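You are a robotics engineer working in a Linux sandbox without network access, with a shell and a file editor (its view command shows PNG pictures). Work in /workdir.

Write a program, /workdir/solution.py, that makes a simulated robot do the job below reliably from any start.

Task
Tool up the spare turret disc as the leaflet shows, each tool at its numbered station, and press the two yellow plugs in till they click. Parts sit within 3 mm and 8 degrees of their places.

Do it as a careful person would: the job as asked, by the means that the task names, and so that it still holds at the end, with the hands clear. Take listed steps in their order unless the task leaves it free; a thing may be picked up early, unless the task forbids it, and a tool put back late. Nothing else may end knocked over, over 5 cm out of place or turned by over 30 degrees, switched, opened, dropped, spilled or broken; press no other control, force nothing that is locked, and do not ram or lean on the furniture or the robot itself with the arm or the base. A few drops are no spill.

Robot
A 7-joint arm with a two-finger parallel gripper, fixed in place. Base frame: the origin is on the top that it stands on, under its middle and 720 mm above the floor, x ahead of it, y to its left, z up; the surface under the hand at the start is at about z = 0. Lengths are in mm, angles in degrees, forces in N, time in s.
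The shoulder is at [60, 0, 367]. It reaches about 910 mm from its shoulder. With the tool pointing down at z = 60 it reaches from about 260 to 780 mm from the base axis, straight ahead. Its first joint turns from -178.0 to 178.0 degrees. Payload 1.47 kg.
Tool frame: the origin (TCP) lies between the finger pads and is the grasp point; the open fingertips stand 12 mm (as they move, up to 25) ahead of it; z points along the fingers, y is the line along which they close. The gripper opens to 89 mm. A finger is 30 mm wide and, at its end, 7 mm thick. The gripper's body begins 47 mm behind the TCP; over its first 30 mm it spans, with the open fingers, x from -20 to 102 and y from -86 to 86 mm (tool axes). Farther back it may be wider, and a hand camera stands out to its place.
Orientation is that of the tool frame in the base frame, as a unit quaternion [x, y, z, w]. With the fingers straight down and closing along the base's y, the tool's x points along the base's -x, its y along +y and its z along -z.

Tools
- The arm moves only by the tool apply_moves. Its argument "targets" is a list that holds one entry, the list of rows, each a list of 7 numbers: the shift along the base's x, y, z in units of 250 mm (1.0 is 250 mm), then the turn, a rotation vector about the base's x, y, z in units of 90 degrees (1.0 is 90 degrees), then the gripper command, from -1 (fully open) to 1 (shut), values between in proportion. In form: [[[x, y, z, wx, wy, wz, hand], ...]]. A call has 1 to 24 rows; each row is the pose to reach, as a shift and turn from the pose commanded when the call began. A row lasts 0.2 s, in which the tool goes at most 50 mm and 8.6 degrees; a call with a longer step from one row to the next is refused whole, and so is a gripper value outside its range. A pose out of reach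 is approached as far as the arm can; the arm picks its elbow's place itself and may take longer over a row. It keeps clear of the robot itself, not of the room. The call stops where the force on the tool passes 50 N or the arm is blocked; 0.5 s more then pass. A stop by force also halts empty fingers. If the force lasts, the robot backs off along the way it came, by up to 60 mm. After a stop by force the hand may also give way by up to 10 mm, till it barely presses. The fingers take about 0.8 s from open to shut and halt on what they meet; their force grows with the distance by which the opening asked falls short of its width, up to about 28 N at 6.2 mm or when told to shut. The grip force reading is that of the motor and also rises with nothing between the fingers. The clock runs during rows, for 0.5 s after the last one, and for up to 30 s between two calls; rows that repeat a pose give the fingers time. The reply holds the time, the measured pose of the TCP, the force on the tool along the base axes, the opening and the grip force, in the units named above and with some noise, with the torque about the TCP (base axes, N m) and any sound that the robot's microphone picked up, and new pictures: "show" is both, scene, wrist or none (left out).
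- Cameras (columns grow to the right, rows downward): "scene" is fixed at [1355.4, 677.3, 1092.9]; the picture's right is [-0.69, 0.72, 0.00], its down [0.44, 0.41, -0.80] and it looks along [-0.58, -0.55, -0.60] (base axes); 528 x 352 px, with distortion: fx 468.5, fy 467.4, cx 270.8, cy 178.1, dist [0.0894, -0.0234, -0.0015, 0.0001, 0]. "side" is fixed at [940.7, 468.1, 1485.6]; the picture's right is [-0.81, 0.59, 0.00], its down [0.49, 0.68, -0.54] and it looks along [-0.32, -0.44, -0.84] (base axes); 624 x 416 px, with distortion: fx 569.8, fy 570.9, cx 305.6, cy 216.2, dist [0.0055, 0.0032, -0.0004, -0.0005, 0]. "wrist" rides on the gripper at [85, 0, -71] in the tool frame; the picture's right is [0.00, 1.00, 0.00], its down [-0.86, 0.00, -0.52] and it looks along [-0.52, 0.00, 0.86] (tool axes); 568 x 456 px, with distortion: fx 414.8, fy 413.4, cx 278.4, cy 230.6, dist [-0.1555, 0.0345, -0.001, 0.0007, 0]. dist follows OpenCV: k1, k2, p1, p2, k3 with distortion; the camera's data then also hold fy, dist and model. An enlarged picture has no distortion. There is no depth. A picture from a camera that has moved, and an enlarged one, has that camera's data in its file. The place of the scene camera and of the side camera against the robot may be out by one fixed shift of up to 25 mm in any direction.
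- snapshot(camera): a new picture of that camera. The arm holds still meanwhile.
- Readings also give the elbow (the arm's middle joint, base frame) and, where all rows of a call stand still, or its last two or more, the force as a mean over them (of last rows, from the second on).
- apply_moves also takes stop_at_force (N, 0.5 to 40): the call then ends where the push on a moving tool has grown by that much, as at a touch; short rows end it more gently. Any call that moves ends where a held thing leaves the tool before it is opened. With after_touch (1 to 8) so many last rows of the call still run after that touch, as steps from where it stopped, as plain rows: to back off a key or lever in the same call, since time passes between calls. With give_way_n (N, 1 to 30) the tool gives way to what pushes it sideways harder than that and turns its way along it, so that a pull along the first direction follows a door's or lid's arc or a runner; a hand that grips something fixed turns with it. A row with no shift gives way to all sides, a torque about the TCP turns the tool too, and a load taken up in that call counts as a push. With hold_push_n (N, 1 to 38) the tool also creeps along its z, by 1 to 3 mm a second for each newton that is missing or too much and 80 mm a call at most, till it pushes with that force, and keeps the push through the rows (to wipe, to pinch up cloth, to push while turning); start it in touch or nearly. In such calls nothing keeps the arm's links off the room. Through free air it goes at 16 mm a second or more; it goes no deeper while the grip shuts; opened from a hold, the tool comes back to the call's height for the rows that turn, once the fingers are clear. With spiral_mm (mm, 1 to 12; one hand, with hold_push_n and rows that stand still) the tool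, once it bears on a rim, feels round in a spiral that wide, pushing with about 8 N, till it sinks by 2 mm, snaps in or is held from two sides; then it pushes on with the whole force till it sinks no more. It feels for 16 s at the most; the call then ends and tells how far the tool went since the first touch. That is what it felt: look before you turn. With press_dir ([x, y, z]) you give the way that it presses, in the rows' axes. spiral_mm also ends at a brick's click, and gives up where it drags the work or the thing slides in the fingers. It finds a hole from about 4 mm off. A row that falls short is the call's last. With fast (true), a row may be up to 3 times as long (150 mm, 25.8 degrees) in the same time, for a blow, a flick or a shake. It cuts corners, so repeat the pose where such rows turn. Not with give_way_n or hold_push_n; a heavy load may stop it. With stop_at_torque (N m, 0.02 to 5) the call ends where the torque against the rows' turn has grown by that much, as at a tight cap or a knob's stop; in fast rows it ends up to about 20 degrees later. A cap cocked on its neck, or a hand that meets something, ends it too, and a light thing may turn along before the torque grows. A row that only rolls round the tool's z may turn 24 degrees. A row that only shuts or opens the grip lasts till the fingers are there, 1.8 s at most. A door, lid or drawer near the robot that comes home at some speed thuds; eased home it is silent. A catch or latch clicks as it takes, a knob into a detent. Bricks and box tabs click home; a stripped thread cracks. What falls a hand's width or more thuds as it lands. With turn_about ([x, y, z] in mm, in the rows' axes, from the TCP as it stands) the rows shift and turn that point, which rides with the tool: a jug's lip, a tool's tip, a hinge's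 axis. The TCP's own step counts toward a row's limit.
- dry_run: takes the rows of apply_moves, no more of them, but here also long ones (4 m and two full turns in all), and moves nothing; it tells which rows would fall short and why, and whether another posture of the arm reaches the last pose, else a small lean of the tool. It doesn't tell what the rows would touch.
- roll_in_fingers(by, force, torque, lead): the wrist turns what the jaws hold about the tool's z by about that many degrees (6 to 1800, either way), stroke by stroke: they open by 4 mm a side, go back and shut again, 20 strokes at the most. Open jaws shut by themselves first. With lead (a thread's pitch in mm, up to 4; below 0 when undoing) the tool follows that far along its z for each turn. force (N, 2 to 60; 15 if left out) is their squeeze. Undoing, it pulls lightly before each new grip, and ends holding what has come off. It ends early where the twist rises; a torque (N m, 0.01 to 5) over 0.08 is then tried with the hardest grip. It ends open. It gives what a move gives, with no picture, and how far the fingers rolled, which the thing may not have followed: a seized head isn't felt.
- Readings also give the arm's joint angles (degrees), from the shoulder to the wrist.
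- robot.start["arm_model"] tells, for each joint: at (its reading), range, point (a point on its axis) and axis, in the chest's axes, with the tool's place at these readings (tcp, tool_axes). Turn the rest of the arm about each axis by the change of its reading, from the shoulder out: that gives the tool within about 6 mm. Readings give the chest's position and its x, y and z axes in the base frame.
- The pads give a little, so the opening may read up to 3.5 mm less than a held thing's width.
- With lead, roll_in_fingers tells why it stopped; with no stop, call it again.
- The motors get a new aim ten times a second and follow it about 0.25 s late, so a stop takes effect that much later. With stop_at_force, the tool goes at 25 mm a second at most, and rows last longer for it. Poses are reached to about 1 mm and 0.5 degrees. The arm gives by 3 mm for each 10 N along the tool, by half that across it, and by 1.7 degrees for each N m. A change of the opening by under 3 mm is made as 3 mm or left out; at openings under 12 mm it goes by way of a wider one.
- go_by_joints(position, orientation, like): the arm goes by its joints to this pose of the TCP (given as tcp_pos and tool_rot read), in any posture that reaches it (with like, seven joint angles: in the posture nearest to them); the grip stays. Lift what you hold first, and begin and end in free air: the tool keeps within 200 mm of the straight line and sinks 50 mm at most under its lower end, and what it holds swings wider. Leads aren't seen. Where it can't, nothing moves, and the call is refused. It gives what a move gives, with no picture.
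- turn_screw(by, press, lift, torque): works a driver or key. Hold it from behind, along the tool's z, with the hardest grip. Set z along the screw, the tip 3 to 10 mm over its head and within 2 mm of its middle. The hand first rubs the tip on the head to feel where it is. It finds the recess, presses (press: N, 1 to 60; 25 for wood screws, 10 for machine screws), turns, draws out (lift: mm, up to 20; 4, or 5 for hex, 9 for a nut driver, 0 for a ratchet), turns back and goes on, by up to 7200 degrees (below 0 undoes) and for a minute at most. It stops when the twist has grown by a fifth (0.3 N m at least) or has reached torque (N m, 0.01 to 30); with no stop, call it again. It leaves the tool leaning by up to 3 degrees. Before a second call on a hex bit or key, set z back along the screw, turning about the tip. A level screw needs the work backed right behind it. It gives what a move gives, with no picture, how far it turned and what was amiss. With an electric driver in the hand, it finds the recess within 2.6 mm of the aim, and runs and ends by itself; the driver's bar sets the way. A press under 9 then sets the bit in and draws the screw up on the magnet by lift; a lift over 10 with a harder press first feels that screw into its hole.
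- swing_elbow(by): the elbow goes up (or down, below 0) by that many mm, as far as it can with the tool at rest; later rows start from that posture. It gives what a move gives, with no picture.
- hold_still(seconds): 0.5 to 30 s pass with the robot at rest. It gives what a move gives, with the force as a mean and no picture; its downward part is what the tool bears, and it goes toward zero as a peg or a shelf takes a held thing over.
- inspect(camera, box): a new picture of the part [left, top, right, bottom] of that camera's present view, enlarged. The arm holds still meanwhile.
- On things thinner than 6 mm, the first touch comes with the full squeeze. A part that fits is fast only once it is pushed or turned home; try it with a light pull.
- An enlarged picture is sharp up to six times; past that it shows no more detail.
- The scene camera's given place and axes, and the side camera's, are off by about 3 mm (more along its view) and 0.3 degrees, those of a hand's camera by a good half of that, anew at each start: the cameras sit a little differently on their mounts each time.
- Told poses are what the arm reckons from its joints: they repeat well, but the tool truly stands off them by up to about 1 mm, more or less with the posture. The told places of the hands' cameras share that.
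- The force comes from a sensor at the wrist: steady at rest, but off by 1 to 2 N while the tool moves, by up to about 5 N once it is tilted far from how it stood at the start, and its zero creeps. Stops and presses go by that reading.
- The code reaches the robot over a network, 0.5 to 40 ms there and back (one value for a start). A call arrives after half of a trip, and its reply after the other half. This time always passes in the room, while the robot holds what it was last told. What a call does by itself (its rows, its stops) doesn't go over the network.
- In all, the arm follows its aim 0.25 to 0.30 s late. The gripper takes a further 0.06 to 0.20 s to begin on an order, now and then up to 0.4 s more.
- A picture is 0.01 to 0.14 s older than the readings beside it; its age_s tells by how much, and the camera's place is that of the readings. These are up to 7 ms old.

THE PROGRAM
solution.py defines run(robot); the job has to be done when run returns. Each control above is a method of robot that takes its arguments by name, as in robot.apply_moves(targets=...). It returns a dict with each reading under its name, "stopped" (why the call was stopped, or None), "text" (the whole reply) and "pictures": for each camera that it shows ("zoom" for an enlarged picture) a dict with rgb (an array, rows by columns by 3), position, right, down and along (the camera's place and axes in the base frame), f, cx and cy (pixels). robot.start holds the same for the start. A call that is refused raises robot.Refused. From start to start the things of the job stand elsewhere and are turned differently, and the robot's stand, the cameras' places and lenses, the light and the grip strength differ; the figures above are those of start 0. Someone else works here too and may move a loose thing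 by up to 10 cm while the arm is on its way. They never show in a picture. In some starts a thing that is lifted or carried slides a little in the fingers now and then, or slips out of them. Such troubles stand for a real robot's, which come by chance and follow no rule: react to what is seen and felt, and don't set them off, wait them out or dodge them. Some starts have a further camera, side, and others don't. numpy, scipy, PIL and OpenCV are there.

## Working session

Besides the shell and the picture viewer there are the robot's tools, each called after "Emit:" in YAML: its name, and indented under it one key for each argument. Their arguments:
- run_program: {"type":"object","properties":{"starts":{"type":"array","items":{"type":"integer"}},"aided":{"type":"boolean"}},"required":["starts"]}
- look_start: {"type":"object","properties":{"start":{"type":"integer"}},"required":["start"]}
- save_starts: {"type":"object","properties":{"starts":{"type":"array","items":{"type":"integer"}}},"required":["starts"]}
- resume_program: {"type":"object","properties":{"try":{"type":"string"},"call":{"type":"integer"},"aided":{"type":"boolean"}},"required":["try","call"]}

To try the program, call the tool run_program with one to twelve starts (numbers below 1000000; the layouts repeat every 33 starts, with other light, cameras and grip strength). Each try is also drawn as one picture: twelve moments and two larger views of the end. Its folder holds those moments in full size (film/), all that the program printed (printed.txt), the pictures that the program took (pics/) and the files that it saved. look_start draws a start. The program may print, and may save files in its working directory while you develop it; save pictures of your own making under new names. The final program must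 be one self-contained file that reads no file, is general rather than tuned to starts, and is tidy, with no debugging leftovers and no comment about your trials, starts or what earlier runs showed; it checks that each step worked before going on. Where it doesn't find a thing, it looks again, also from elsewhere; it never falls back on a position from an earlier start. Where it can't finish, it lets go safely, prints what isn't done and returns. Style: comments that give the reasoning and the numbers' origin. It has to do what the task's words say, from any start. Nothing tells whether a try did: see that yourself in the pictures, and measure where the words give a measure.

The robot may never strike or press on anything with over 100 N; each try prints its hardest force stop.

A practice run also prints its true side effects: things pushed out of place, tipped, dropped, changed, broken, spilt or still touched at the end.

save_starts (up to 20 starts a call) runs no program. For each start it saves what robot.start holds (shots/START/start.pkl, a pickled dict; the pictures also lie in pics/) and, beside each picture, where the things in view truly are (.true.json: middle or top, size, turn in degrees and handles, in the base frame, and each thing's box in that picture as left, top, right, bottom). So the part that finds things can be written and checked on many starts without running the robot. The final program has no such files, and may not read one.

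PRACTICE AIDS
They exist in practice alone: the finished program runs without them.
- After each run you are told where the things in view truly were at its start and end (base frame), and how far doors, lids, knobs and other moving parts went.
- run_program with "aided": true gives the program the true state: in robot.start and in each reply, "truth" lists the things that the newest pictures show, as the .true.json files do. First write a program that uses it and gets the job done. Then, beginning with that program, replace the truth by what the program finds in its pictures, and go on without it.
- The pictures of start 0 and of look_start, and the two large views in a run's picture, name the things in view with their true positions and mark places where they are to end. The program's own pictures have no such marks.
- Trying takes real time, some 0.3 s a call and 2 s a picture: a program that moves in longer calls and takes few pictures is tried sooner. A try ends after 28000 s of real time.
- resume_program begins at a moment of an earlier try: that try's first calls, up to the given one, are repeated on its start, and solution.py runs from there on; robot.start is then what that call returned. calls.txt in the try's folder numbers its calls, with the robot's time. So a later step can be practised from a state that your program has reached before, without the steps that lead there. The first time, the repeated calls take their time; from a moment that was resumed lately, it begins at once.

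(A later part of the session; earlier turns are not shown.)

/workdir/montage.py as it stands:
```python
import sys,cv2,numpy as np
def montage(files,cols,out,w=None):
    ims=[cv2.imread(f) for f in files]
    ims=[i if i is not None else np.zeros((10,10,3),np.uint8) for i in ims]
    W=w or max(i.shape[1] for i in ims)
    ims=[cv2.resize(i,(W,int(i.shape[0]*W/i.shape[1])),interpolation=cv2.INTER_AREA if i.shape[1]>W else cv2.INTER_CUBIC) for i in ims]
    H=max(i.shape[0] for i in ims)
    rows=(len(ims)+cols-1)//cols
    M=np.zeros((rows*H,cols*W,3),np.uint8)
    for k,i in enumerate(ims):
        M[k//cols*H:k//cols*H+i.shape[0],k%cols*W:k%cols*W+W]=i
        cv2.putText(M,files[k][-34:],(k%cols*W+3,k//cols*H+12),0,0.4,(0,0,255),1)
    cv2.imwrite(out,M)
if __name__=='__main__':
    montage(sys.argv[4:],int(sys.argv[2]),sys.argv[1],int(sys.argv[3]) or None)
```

View /workdir/runs/004_start0/film.png

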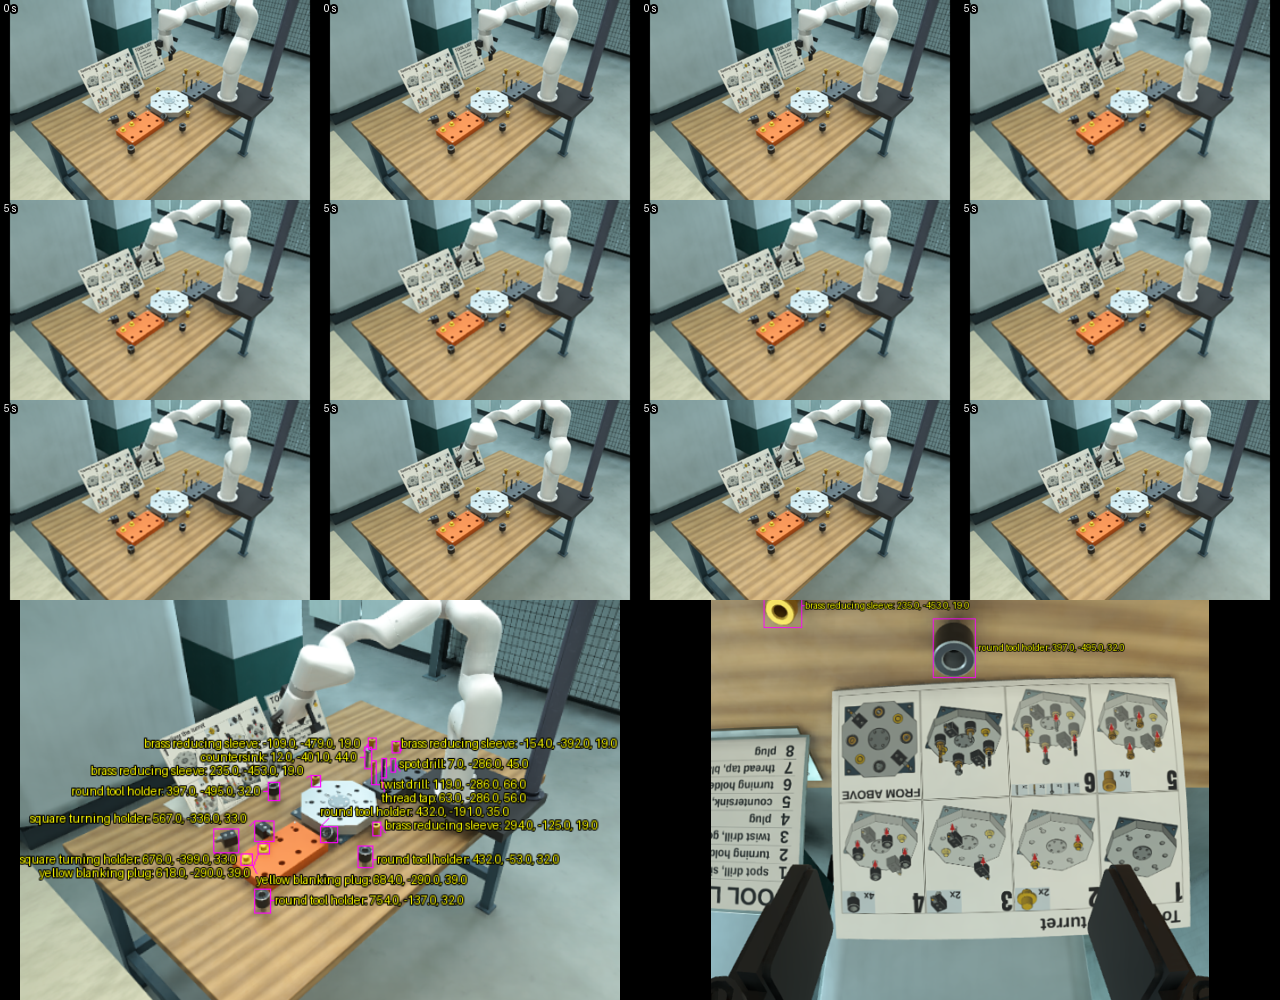

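```bash
cd /workdir; cat > solution.py <<'E'
import numpy as np, pickle
from scipy.spatial.transform import Rotation as R
def run(robot):
    Rt=R.from_euler('z',-90,degrees=True)*R.from_quat([0,1,0,0])
    Rt=R.from_euler('x',-30,degrees=True)*Rt
    r=robot.go_by_joints(position=[450,-380,290],orientation=Rt.as_quat().tolist()); print(r['text'])
    r=robot.snapshot(camera='wrist'); print(r['text'])
    for y in (90,220):
        for x in (60,170,280,390):
            robot.inspect(camera='wrist',box=[x,y,x+150,y+150])
    r=robot.go_by_joints(position=[130,-380,290],orientation=Rt.as_quat().tolist()); print(r['text'])
    r=robot.snapshot(camera='wrist'); print(r['text'])
    robot.inspect(camera='wrist',box=[130,80,430,380])
E
```

```text
(no output)
```

Emit:
run_program:
  starts: [0]

```text
start 0: the program ran to its end; ended at 7 s after 13 calls; force stops 0; side effects: none; picture: runs/005_start0/film.png
truly, at the start (base frame, mm): round tool holder middle [432.0, -191.0, 35.0], turned -13.0 degrees; brass reducing sleeve middle [294.0, -125.0, 19.0], turned 72.0 degrees; spot drill middle [7.0, -286.0, 45.0], turned 180.0 degrees; round tool holder middle [432.0, -53.0, 32.0], turned 12.0 degrees; brass reducing sleeve middle [-109.0, -479.0, 19.0], turned 75.0 degrees; twist drill middle [119.0, -286.0, 66.0], turned 180.0 degrees; round tool holder middle [754.0, -137.0, 32.0], turned 8.0 degrees; brass reducing sleeve middle [-154.0, -392.0, 19.0], turned -99.0 degrees; countersink middle [12.0, -401.0, 44.0], turned 73.0 degrees; round tool holder middle [397.0, -495.0, 32.0], turned -135.0 degrees; brass reducing sleeve middle [235.0, -453.0, 19.0], turned 148.0 degrees; thread tap middle [63.0, -286.0, 56.0], turned 180.0 degrees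; square turning holder middle [676.0, -399.0, 33.0], turned -19.0 degrees; square turning holder middle [567.0, -336.0, 33.0], turned 87.0 degrees; yellow blanking plug middle [618.0, -290.0, 39.0], turned 180.0 degrees; yellow blanking plug middle [684.0, -290.0, 39.0], turned 180.0 degrees
truly, at the end (base frame, mm): round tool holder middle [432.0, -191.0, 35.0], turned -13.0 degrees; brass reducing sleeve middle [294.0, -125.0, 19.0], turned 72.0 degrees; spot drill middle [7.0, -286.0, 45.0], turned 180.0 degrees; round tool holder middle [432.0, -53.0, 32.0], turned 12.0 degrees; brass reducing sleeve middle [-109.0, -479.0, 19.0], turned 75.0 degrees; twist drill middle [119.0, -286.0, 66.0], turned 180.0 degrees; round tool holder middle [754.0, -137.0, 32.0], turned 8.0 degrees; brass reducing sleeve middle [-154.0, -392.0, 19.0], turned -99.0 degrees; countersink middle [12.0, -401.0, 44.0], turned 73.0 degrees; round tool holder middle [397.0, -495.0, 32.0], turned -135.0 degrees; brass reducing sleeve middle [235.0, -453.0, 19.0], turned 148.0 degrees; thread tap middle [63.0, -286.0, 56.0], turned 180.0 degrees; square turning holder middle [676.0, -399.0, 33.0], turned -19.0 degrees; square turning holder middle [567.0, -336.0, 33.0], turned 87.0 degrees; yellow blanking plug middle [618.0, -290.0, 39.0], turned 180.0 degrees; yellow blanking plug middle [684.0, -290.0, 39.0], turned 180.0 degrees
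time: 5.0
tcp_pos: [449.5, -379.9, 289.8]
tool_rot: [0.684, 0.682, -0.182, 0.183]
wrist_force: [-0.4, 0.1, 0.5]
moment: [0.02, -0.03, 0.03]
finger_gap: 89.0
grasp_force: 0.1
joint angles: [-38.2, 6.3, 0.2, 122.6, -39.2, 38.4, -99.3]
elbow: [126.0, -52.0, 652.9]
chest position: [-0.0, -0.1, 366.9]
chest axes: [[1.0, 0.0, 0.0], [0.0, 1.0, 0.0], [0.0, 0.0, 1.0]]
taken
time: 6.7
tcp_pos: [129.9, -379.3, 289.7]
tool_rot: [0.682, 0.684, -0.182, 0.184]
wrist_force: [0.1, -0.4, 0.9]
moment: [0.12, 0.01, -0.02]
finger_gap: 89.0
grasp_force: 0.0
joint angles: [-58.1, -32.1, -24.1, 161.2, -43.5, 23.9, -135.9]
elbow: [-19.0, 86.0, 641.0]
chest position: [-0.0, -0.0, 366.9]
chest axes: [[1.0, 0.0, 0.0], [0.0, 1.0, 0.0], [0.0, 0.0, 1.0]]
taken
```

```bash
cd /workdir; ls runs/005_start0/pics/; python3 - <<'E'
import cv2,glob,numpy as np
fs=sorted(glob.glob('runs/005_start0/pics/*zoom.png'))
ims=[cv2.imread(f)[::-1,::-1] for f in fs]
print([i.shape for i in ims])
S=min(min(i.shape[:2]) for i in ims[:8])
ims8=[cv2.resize(i,(480,480)) for i in ims[:8]][::-1]
cv2.imwrite('v/m.png',np.vstack([np.hstack(ims8[:4]),np.hstack(ims8[4:])]))
cv2.imwrite('v/m2.png',ims[8])
E
```

```text
000_scene.json
000_scene.png
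000_side.json
000_side.png
000_wrist.json
000_wrist.png
002_wrist.json
002_wrist.png
003_zoom.json
003_zoom.png
005_zoom.json
005_zoom.png
006_zoom.json
006_zoom.png
007_zoom.json
007_zoom.png
008_zoom.json
008_zoom.png
009_zoom.json
009_zoom.png
010_zoom.json
010_zoom.png
011_zoom.json
011_zoom.png
013_wrist.json
013_wrist.png
014_zoom.json
014_zoom.png
[(453, 568, 3), (453, 568, 3), (453, 568, 3), (453, 568, 3), (453, 568, 3), (453, 568, 3), (453, 568, 3), (453, 568, 3), (453, 568, 3)]
```

View /workdir/v/m.png

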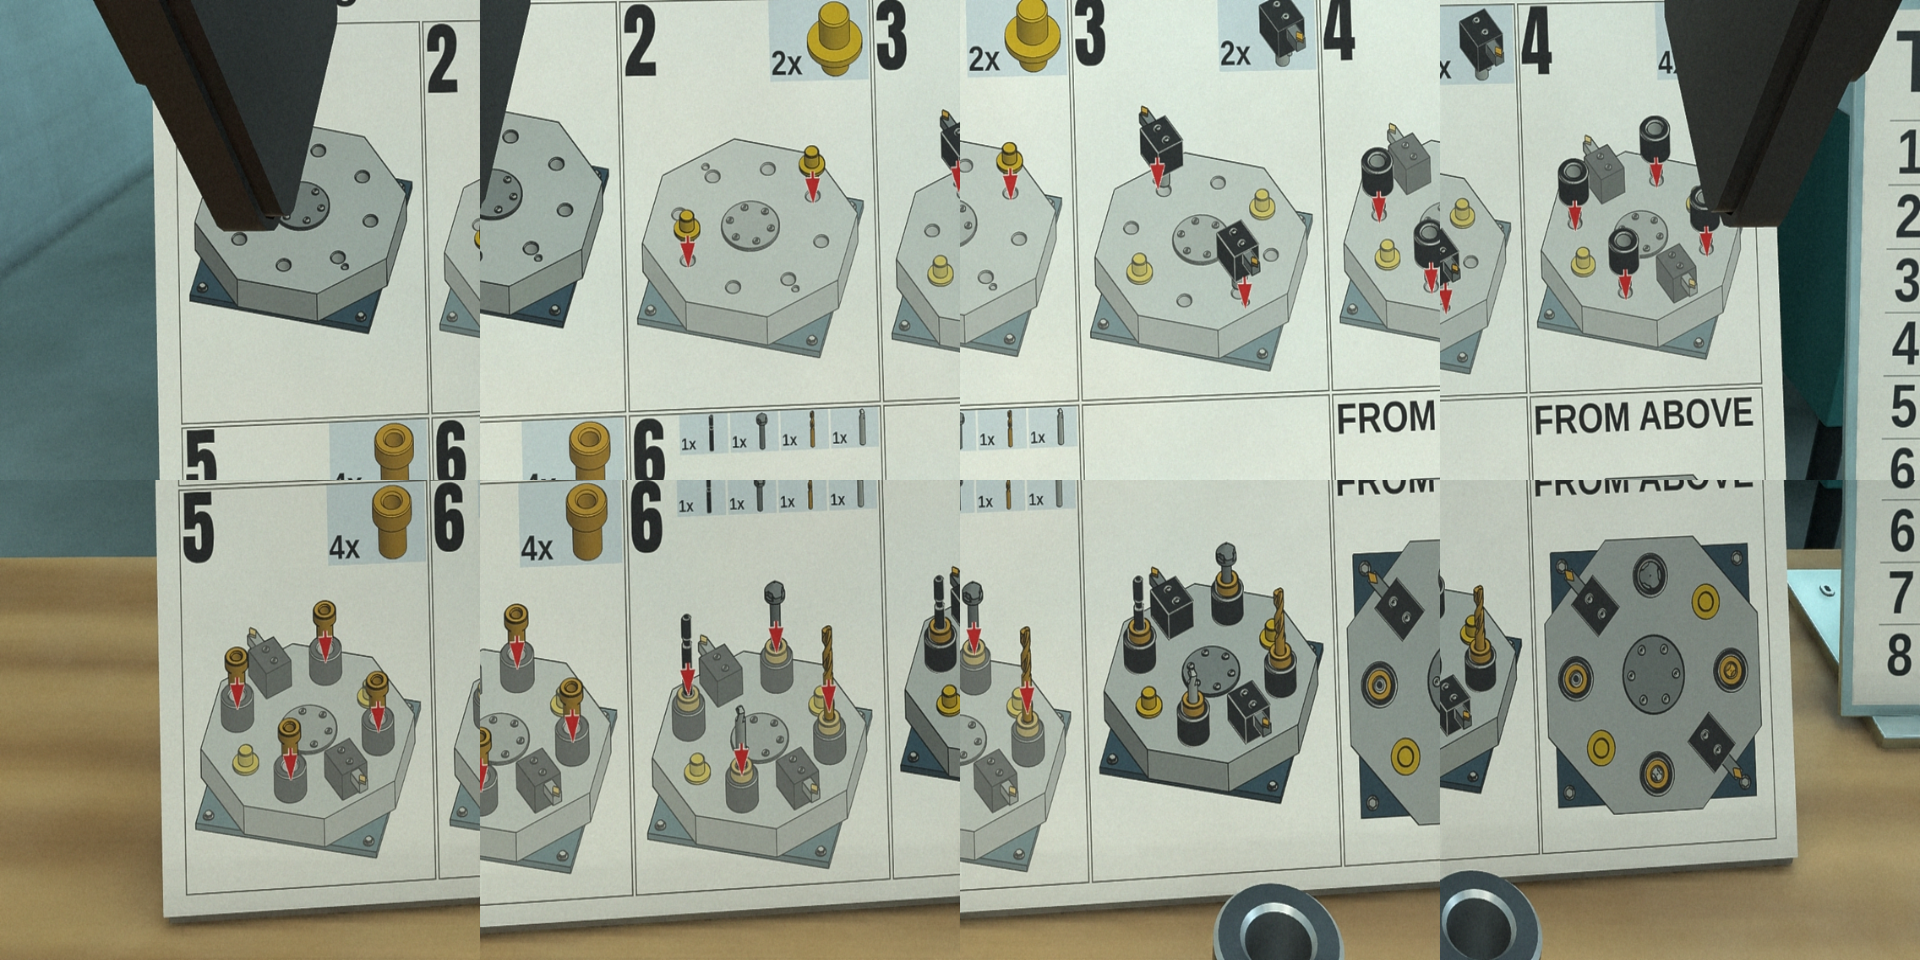

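View /workdir/v/m2.png

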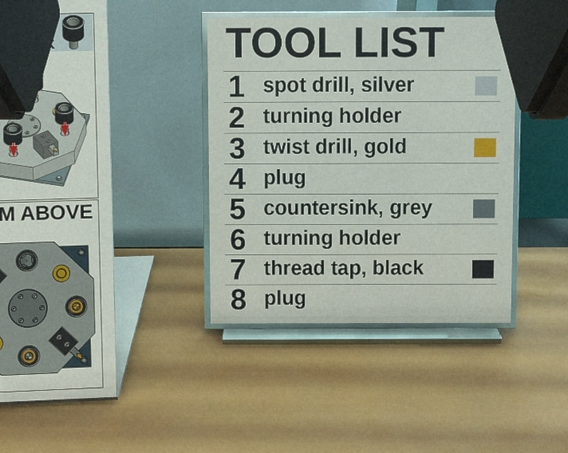

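```bash
cd /workdir; python3 - <<'E'
import json,pickle,glob
for s in range(40):
    st=pickle.load(open(f'shots/{s}/start.pkl','rb'))
    T={}
    for f in glob.glob(f'shots/{s}/pics/*.true.json'):
        for t in json.load(open(f))['things']:
            T[(t['name'],tuple(t['centre']))]=t
    if s>=20:
        print(s,st['tcp_pos'],list(st['pictures']))
        print('   ',' | '.join(f"{k[0].split()[0][:5]} {int(k[1][0])},{int(k[1][1])},{int(k[1][2])}"+(f" T{t['tilt']}" if t['tilt'] else '') for k,t in sorted(T.items())))
E
python3 montage.py v/m.png 4 500 shots/{0,1,2,3,4,5,6,7,8,9,10,11,12,13,14,15}/pics/000_scene.png;python3 montage.py v/m2.png 4 500 shots/{16,17,18,19,20,21,22,23,24,25,26,27,28,29,30,31,32,33,34,35}/pics/000_scene.png
```

```text
20 [368.0, 133.8, 351.3] ['scene', 'wrist', 'side']
    brass 222,75,19 | brass 344,-110,19 | round 290,257,32 | round 408,390,32 | round 604,31,32 | round 812,294,32 | squar 672,521,33 | squar 762,119,33 | threa 247,-87,56 | twist 286,-47,66 | yello 642,303,39 | yello 689,349,39
21 [447.4, 119.0, 310.8] ['scene', 'wrist', 'side']
    brass -189,-187,19 | brass 17,-278,19 | brass 161,-54,19 | brass 254,-50,19 | count 92,-322,44 | round 386,-392,32 | round 423,-16,32 T180 | round 436,-160,38 | round 458,-342,32 | spot -43,-236,45 | squar 474,-26,33 | squar 616,-38,33 | threa 13,-236,56 | twist 69,-236,66 | yello 568,-240,39 | yello 634,-240,39
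22 [247.1, -357.8, 348.0] ['scene', 'wrist', 'side']
    brass 49,-344,19 | brass 63,-164,25 | brass 107,-323,19 | brass 154,-87,19 | count -90,-336,44 | leafl 496,-590,133 | round 321,12,32 | round 555,-330,32 | round 592,-95,32 | round 666,-299,32 | squar 530,-10,33 | squar 564,-415,33 | threa 63,-236,56 | twist 119,-236,66 | yello 618,-240,39 | yello 684,-240,39
23 [321.7, 268.8, 259.9] ['scene', 'wrist']
    brass 182,-256,19 | brass 269,-125,19 | brass 306,-15,20 T7 | brass 386,258,19 | count 352,-135,44 | round 284,193,32 | round 582,492,32 | round 664,102,32 | round 756,409,32 | spot 207,-127,45 | squar 468,421,33 | squar 782,186,33 | threa 247,-87,56 | twist 286,-47,66 | yello 642,303,39 | yello 689,349,39
24 [238.3, -313.2, 273.1] ['scene', 'wrist', 'side']
    brass 90,-476,19 | brass 107,-415,19 | count -12,-479,44 | round 369,-68,32 | round 475,-112,32 | round 621,-155,32 | round 791,-215,32 | spot 7,-286,45 | squar 619,-29,33 | squar 632,-453,33 | threa 63,-286,56 | twist 119,-286,66 | yello 618,-290,39 | yello 684,-290,39
25 [381.3, 89.1, 362.1] ['scene', 'wrist', 'side']
    brass 212,-211,12 T81 | brass 301,-187,19 | brass 438,-67,19 | count 481,-133,44 | round 384,331,32 | round 561,414,32 | round 596,564,32 | round 740,311,32 | spot 207,-127,45 | squar 291,168,33 | squar 643,185,14 T52 | threa 247,-87,56 | twist 286,-47,66 | yello 642,303,39 | yello 689,349,39
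26 [424.6, -305.3, 331.0] ['scene', 'wrist', 'side']
    brass -58,-302,19 | brass 146,-332,19 | brass 264,-412,19 | brass 302,-25,19 | count 137,-424,44 | round 520,-7,32 T180 | round 543,-438,32 | round 683,-96,32 | round 693,-376,32 | spot 57,-236,45 | squar 527,-331,33 | squar 805,-75,18 T90 | threa 113,-236,56 | twist 169,-236,66 | yello 668,-240,39 | yello 734,-240,39
27 [463.1, 163.7, 363.4] ['scene', 'wrist', 'side']
    brass 35,-330,19 | brass 57,-214,25 | brass 218,-352,19 | brass 260,-131,19 | count 245,-448,44 | round 521,-128,32 | round 577,-402,32 | round 647,-146,32 | round 841,-256,32 | spot 57,-286,45 | squar 427,-82,33 | squar 498,-285,38 T6 | threa 113,-286,56 | twist 169,-286,66 | yello 668,-290,39 | yello 734,-290,39
28 [346.3, -205.6, 283.4] ['scene', 'wrist', 'side']
    brass 131,-438,19 | brass 169,-214,25 | brass 198,-363,12 T81 | brass 298,-124,19 | count -48,-352,44 | round 530,-94,32 | round 572,-403,32 | round 603,-85,32 | round 723,-147,32 | spot 57,-286,45 | squar 457,-93,33 | squar 845,-231,33 | threa 113,-286,56 | twist 169,-286,66 | yello 668,-290,39 | yello 734,-290,39
29 [165.0, -427.2, 357.5] ['scene', 'wrist', 'side']
    brass -57,-505,19 | brass 100,-518,19 | brass 115,-407,19 | brass 325,-81,19 | count -169,-348,44 | round 404,-70,32 | round 494,15,32 | round 658,-446,32 T180 | round 779,-179,32 | spot 7,-286,45 | squar 363,-477,33 | squar 674,-80,33 | threa 63,-286,56 | twist 119,-286,66 | yello 618,-290,39 | yello 684,-290,39
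30 [346.3, -288.0, 272.2] ['scene', 'wrist', 'side']
    brass -230,-277,19 | brass -72,-493,19 | brass 33,-482,19 | brass 88,-449,19 | count -149,-286,49 | round 363,-447,32 | round 606,-378,32 | round 692,-153,32 | round 701,-281,32 | spot -93,-286,45 | squar 238,-481,33 | squar 516,-47,33 | threa -37,-286,56 | twist 19,-286,66 | yello 518,-290,39 | yello 584,-290,39
31 [294.6, -420.8, 362.0] ['scene', 'wrist', 'side']
    brass -35,-204,19 | brass -19,-294,19 | brass 54,-453,19 | brass 183,-505,19 | count 149,-408,44 | round 444,-78,32 | round 545,-232,37 T7 | round 590,-401,32 | round 775,-144,32 | spot 107,-286,45 | squar 586,-35,33 | squar 730,-457,33 | threa 163,-286,56 | twist 219,-286,66 | yello 718,-290,39 | yello 784,-290,39
32 [308.8, -300.6, 310.4] ['scene', 'wrist', 'side']
    brass 52,-360,19 | brass 274,-90,19 | count 19,-413,44 | leafl 401,-599,133 | round 339,-107,32 | round 612,-444,32 | round 658,-134,32 | round 797,-396,32 | spot 7,-286,45 | squar 432,-117,18 T90 | squar 486,-305,39 | threa 63,-286,56 | twist 119,-286,66 | yello 618,-290,39 | yello 684,-290,39
33 [446.5, 122.9, 294.7] ['scene', 'wrist', 'side']
    brass -154,-392,19 | brass -109,-479,19 | brass 235,-453,19 | brass 294,-125,19 | count 12,-401,44 | round 397,-495,32 | round 432,-191,35 T37 | round 432,-53,32 | round 754,-137,32 | spot 7,-286,45 | squar 567,-336,33 | squar 676,-399,33 | threa 63,-286,56 | twist 119,-286,66 | yello 618,-290,39 | yello 684,-290,39
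34 [397.7, -149.6, 344.5] ['scene', 'wrist', 'side']
    brass -116,-168,19 | brass -33,-346,19 | brass 7,-164,25 | brass 121,-311,19 | count 81,-439,44 | round 324,-60,32 | round 405,-35,32 | round 523,14,32 | round 727,38,32 | spot 7,-236,45 | squar 506,-446,33 | squar 542,-99,33 | threa 63,-236,56 | twist 119,-236,66 | yello 618,-240,39 | yello 684,-240,39
35 [215.8, -453.0, 318.3] ['scene', 'wrist', 'side']
    brass -43,-214,25 | brass 47,-451,19 | brass 145,-429,19 | brass 310,-93,19 | count 43,-398,44 | round 247,-131,32 | round 553,-140,32 | round 634,-210,38 | round 647,-383,32 | spot -43,-286,45 | squar 410,-103,35 T90 | squar 453,-381,18 T90 | threa 13,-286,56 | twist 69,-286,66 | yello 568,-290,39 | yello 634,-290,39
36 [252.7, -386.8, 268.6] ['scene', 'wrist', 'side']
    brass -253,-224,19 | brass -149,-214,25 | brass -139,-377,19 | brass 36,-353,19 | count -115,-452,44 | round 284,-99,32 T180 | round 358,-448,32 T180 | round 450,-67,32 T180 | round 463,-406,32 | spot -93,-286,45 | squar 227,-124,33 | squar 635,-110,33 | threa -37,-286,56 | twist 19,-286,66 | yello 518,-290,39 | yello 584,-290,39
37 [289.7, -419.0, 265.8] ['scene', 'wrist']
    brass -139,-329,19 | brass -73,-332,19 | brass 48,-379,19 | brass 309,-91,19 | count -192,-397,44 | round 479,-51,32 T180 | round 480,-10,32 | round 613,-83,32 | round 685,-299,32 | spot -93,-286,45 | squar 303,-371,41 | squar 403,-370,33 | threa -37,-286,56 | twist 19,-286,66 | yello 518,-290,39 | yello 584,-290,39
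38 [417.2, 176.9, 328.8] ['scene', 'wrist', 'side']
    brass 97,-230,19 | brass 272,-127,19 | brass 306,-208,19 | brass 456,-117,19 | count 168,-166,49 | round 304,237,32 | round 566,528,32 | round 732,252,32 | round 807,359,32 | spot 207,-127,45 | squar 411,315,14 T54 | squar 676,119,33 | threa 247,-87,56 | twist 286,-47,66 | yello 642,303,39 | yello 689,349,39
39 [449.0, -113.5, 307.9] ['scene', 'wrist', 'side']
    brass -218,-257,19 | brass -93,-164,25 | brass -84,-277,19 | brass 21,-318,19 | count -130,-365,44 | round 309,-418,32 | round 435,21,32 | round 575,-54,32 | round 676,-257,32 | spot -93,-236,45 | squar 337,-305,33 | squar 684,-138,33 | threa -37,-236,56 | twist 19,-236,66 | yello 518,-240,39 | yello 584,-240,39
```

View /workdir/v/m.png

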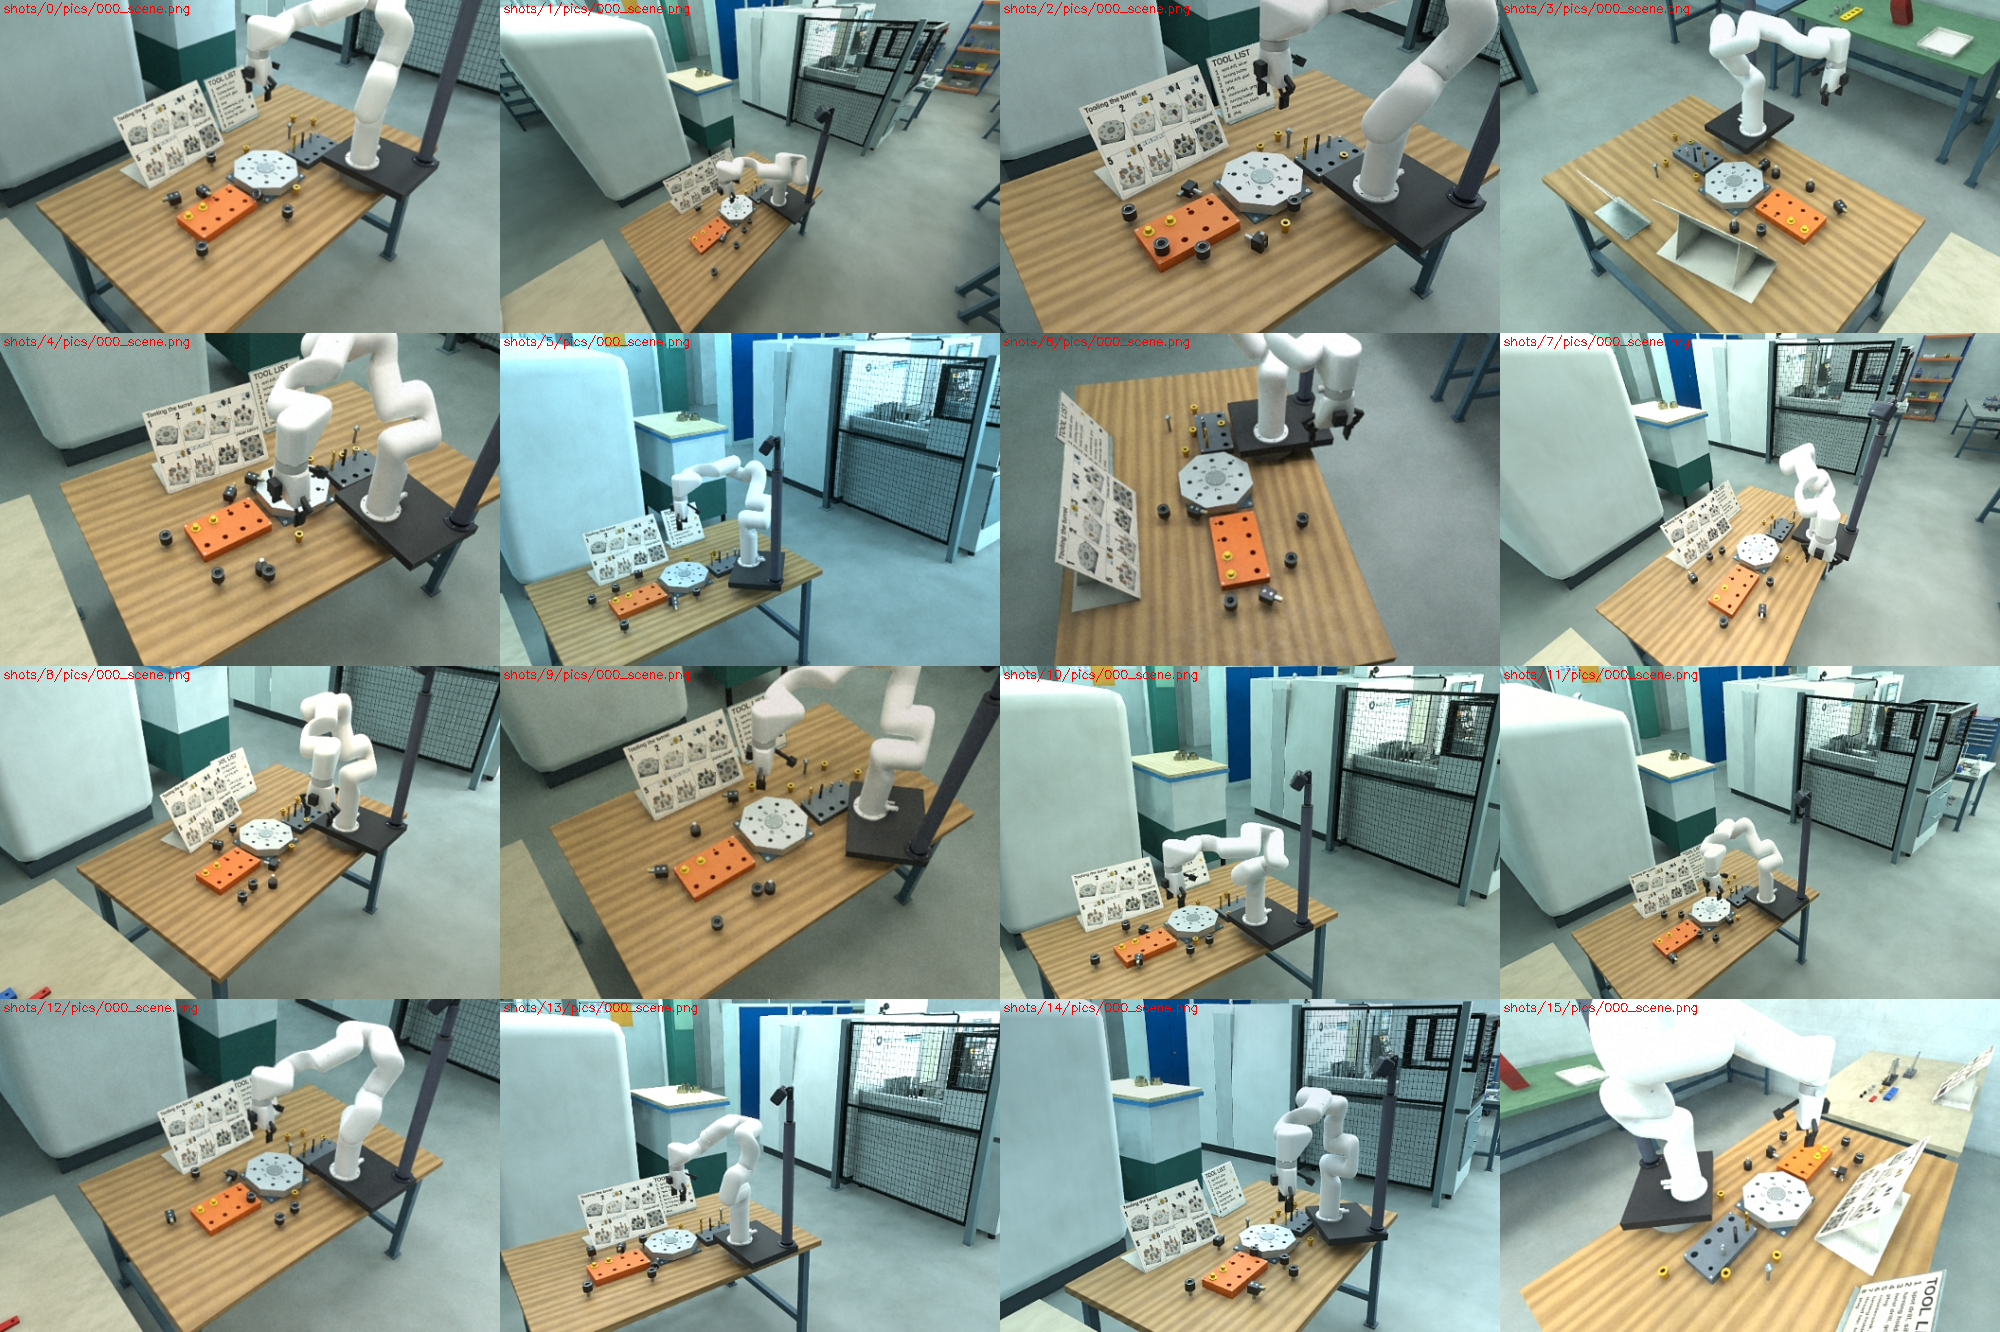

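View /workdir/v/m2.png

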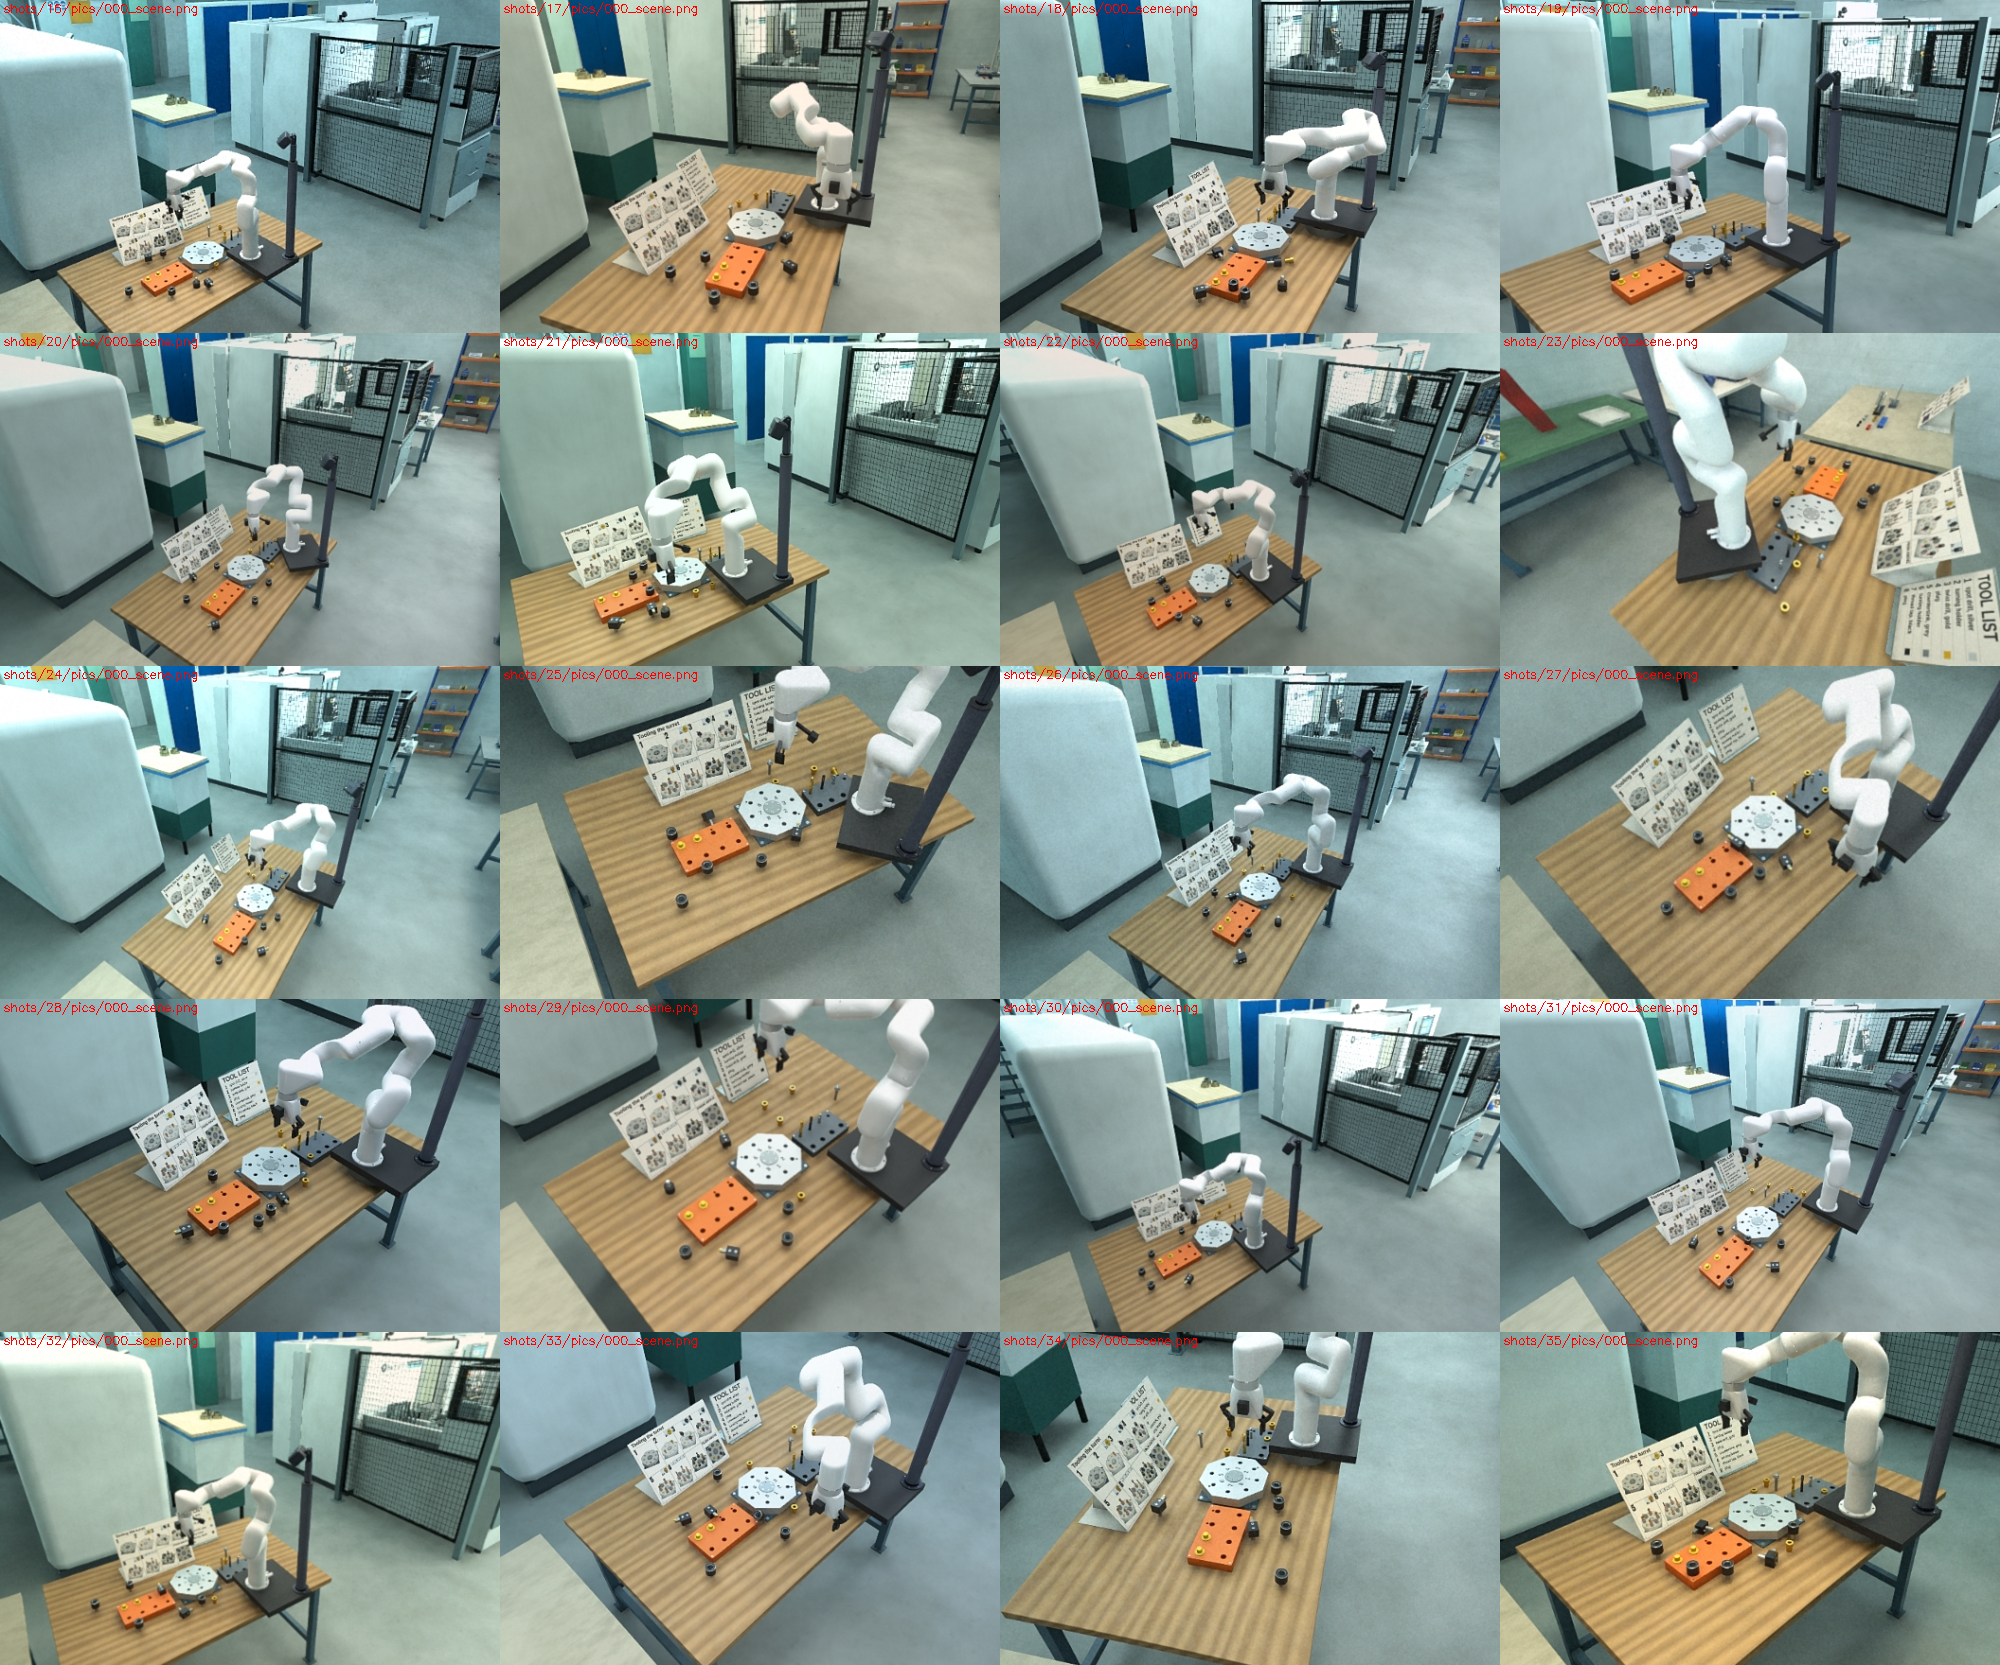

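```bash
cd /workdir; pip list 2>/dev/null | head -30; which gcc g++ cc
mkdir -p src; cat > src/explore_lib.py <<'E'
import numpy as np, pickle, time
from scipy.spatial.transform import Rotation as Rot
def Rz(d): return Rot.from_euler('z',d,degrees=True).as_matrix()
def Ry(d): return Rot.from_euler('y',d,degrees=True).as_matrix()
def toolR(yaw,pitch=0):
    """yaw: direction of the camera side (tool +x); pitch>0: fingers point toward the camera side (camera up)"""
    return Rz(yaw)@Ry(-pitch)@np.diag([1.,-1,-1])
CAM=np.array([85,0,-71.]); ALONG=np.array([-.516,0,.856])
def view(target,yaw,pitch,dist):
    R=toolR(yaw,pitch)
    return np.array(target,float)-R@(ALONG*dist+CAM),R
class Bot:
    def __init__(s,robot):
        s.r=robot; s.last=robot.start; s.p=np.array(robot.start['tcp_pos'],float); s.R=Rot.from_quat(robot.start['tool_rot']).as_matrix(); s.g=-1; s.log=[]
    def joints(s,p,R,like=None):
        kw={} if like is None else dict(like=list(map(float,like)))
        r=s.r.go_by_joints(position=list(map(float,p)),orientation=Rot.from_matrix(R).as_quat().tolist(),**kw)
        s.p=np.array(p,float); s.R=R; s.last=r; return r
    def move(s,p=None,R=None,g=None,step=45,hold=0,**kw):
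        p=s.p if p is None else np.array(p,float); R=s.R if R is None else R
        g=s.g if g is None else g
        w=Rot.from_matrix(R@s.R.T).as_rotvec(degrees=True); d=p-s.p
        n=max(1,int(np.ceil(max(np.linalg.norm(d)/step,np.linalg.norm(w)/8.3))))
        rows=[[*(d*k/n/250),*(w*k/n/90),g] for k in range(1,n+1)]
        rows+=[rows[-1]]*hold
        r=s.r.apply_moves(targets=[[list(map(float,x)) for x in rows]],**kw)
        s.g=g; s.last=r
        if r['stopped']:
            s.p=np.array(r['tcp_pos']); s.R=Rot.from_quat(r['tool_rot']).as_matrix()
        else: s.p=p; s.R=R
        return r
    def snap(s,tag,cam='wrist',box=None):
        r=s.r.snapshot(camera=cam) if box is None else s.r.inspect(camera=cam,box=list(box))
        pic=r['pictures'][cam if box is None else 'zoom']
        s.log.append(dict(tag=tag,pic=pic,state={k:v for k,v in s.last.items() if k not in('pictures',)},truth=r.get('truth')))
        return pic
    def save(s): pickle.dump(s.log,open('log.pkl','wb'))
E
cat src/explore_lib.py > solution.py; cat >> solution.py <<'E'
def run(robot):
    import os; print(os.getcwd())
    b=Bot(robot); t0=time.time()
    def shot(tag,target,yaw,pitch,dist,zoom=None):
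        p,R=view(target,yaw,pitch,dist)
        try: r=b.joints(p,R)
        except robot.Refused as e:
            print(tag,'refused',e); return
        print(tag,np.round(p),r['tcp_pos'],r['joint angles'],r['time'],round(time.time()-t0,1))
        b.snap(tag)
        if zoom: b.snap(tag+'z',box=[284-zoom,228-zoom*.8,284+zoom,228+zoom*.8])
    shot('disc',[320,-250,48],-35,31,330,120)
    shot('disc2',[320,-250,48],-35,0,330)
    shot('disc3',[320,-250,48],55,0,330)
    shot('rack',[580,-250,36],-25,31,300)
    shot('plug',[650,-290,45],-25,0,200,110)
    shot('plug2',[650,-290,45],90,-20,200,110)
    shot('sq',[567,-336,40],0,-20,200,110)
    shot('sq2',[567,-336,40],-90,31,210,110)
    shot('sq3',[567,-336,40],80,-20,200,110)
    shot('round',[432,-53,35],0,-25,200,100)
    shot('round2',[432,-53,35],0,31,220,80)
    shot('sleeve',[294,-125,20],30,-15,230,60)
    shot('tools',[63,-286,60],-90,-15,300,130)
    shot('tools2',[63,-286,40],-90,25,330)
    shot('csk',[12,-401,50],-45,-15,250,90)
    shot('plate',[100,-100,100],-35,0,400)
    b.snap('side','side'); b.snap('scene','scene')
    b.save()
E
```

```text
which: no gcc in (/usr/local/sbin:/usr/local/bin:/usr/sbin:/usr/bin:/sbin:/bin)
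which: no g++ in (/usr/local/sbin:/usr/local/bin:/usr/sbin:/usr/bin:/sbin:/bin)
which: no cc in (/usr/local/sbin:/usr/local/bin:/usr/sbin:/usr/bin:/sbin:/bin)
```

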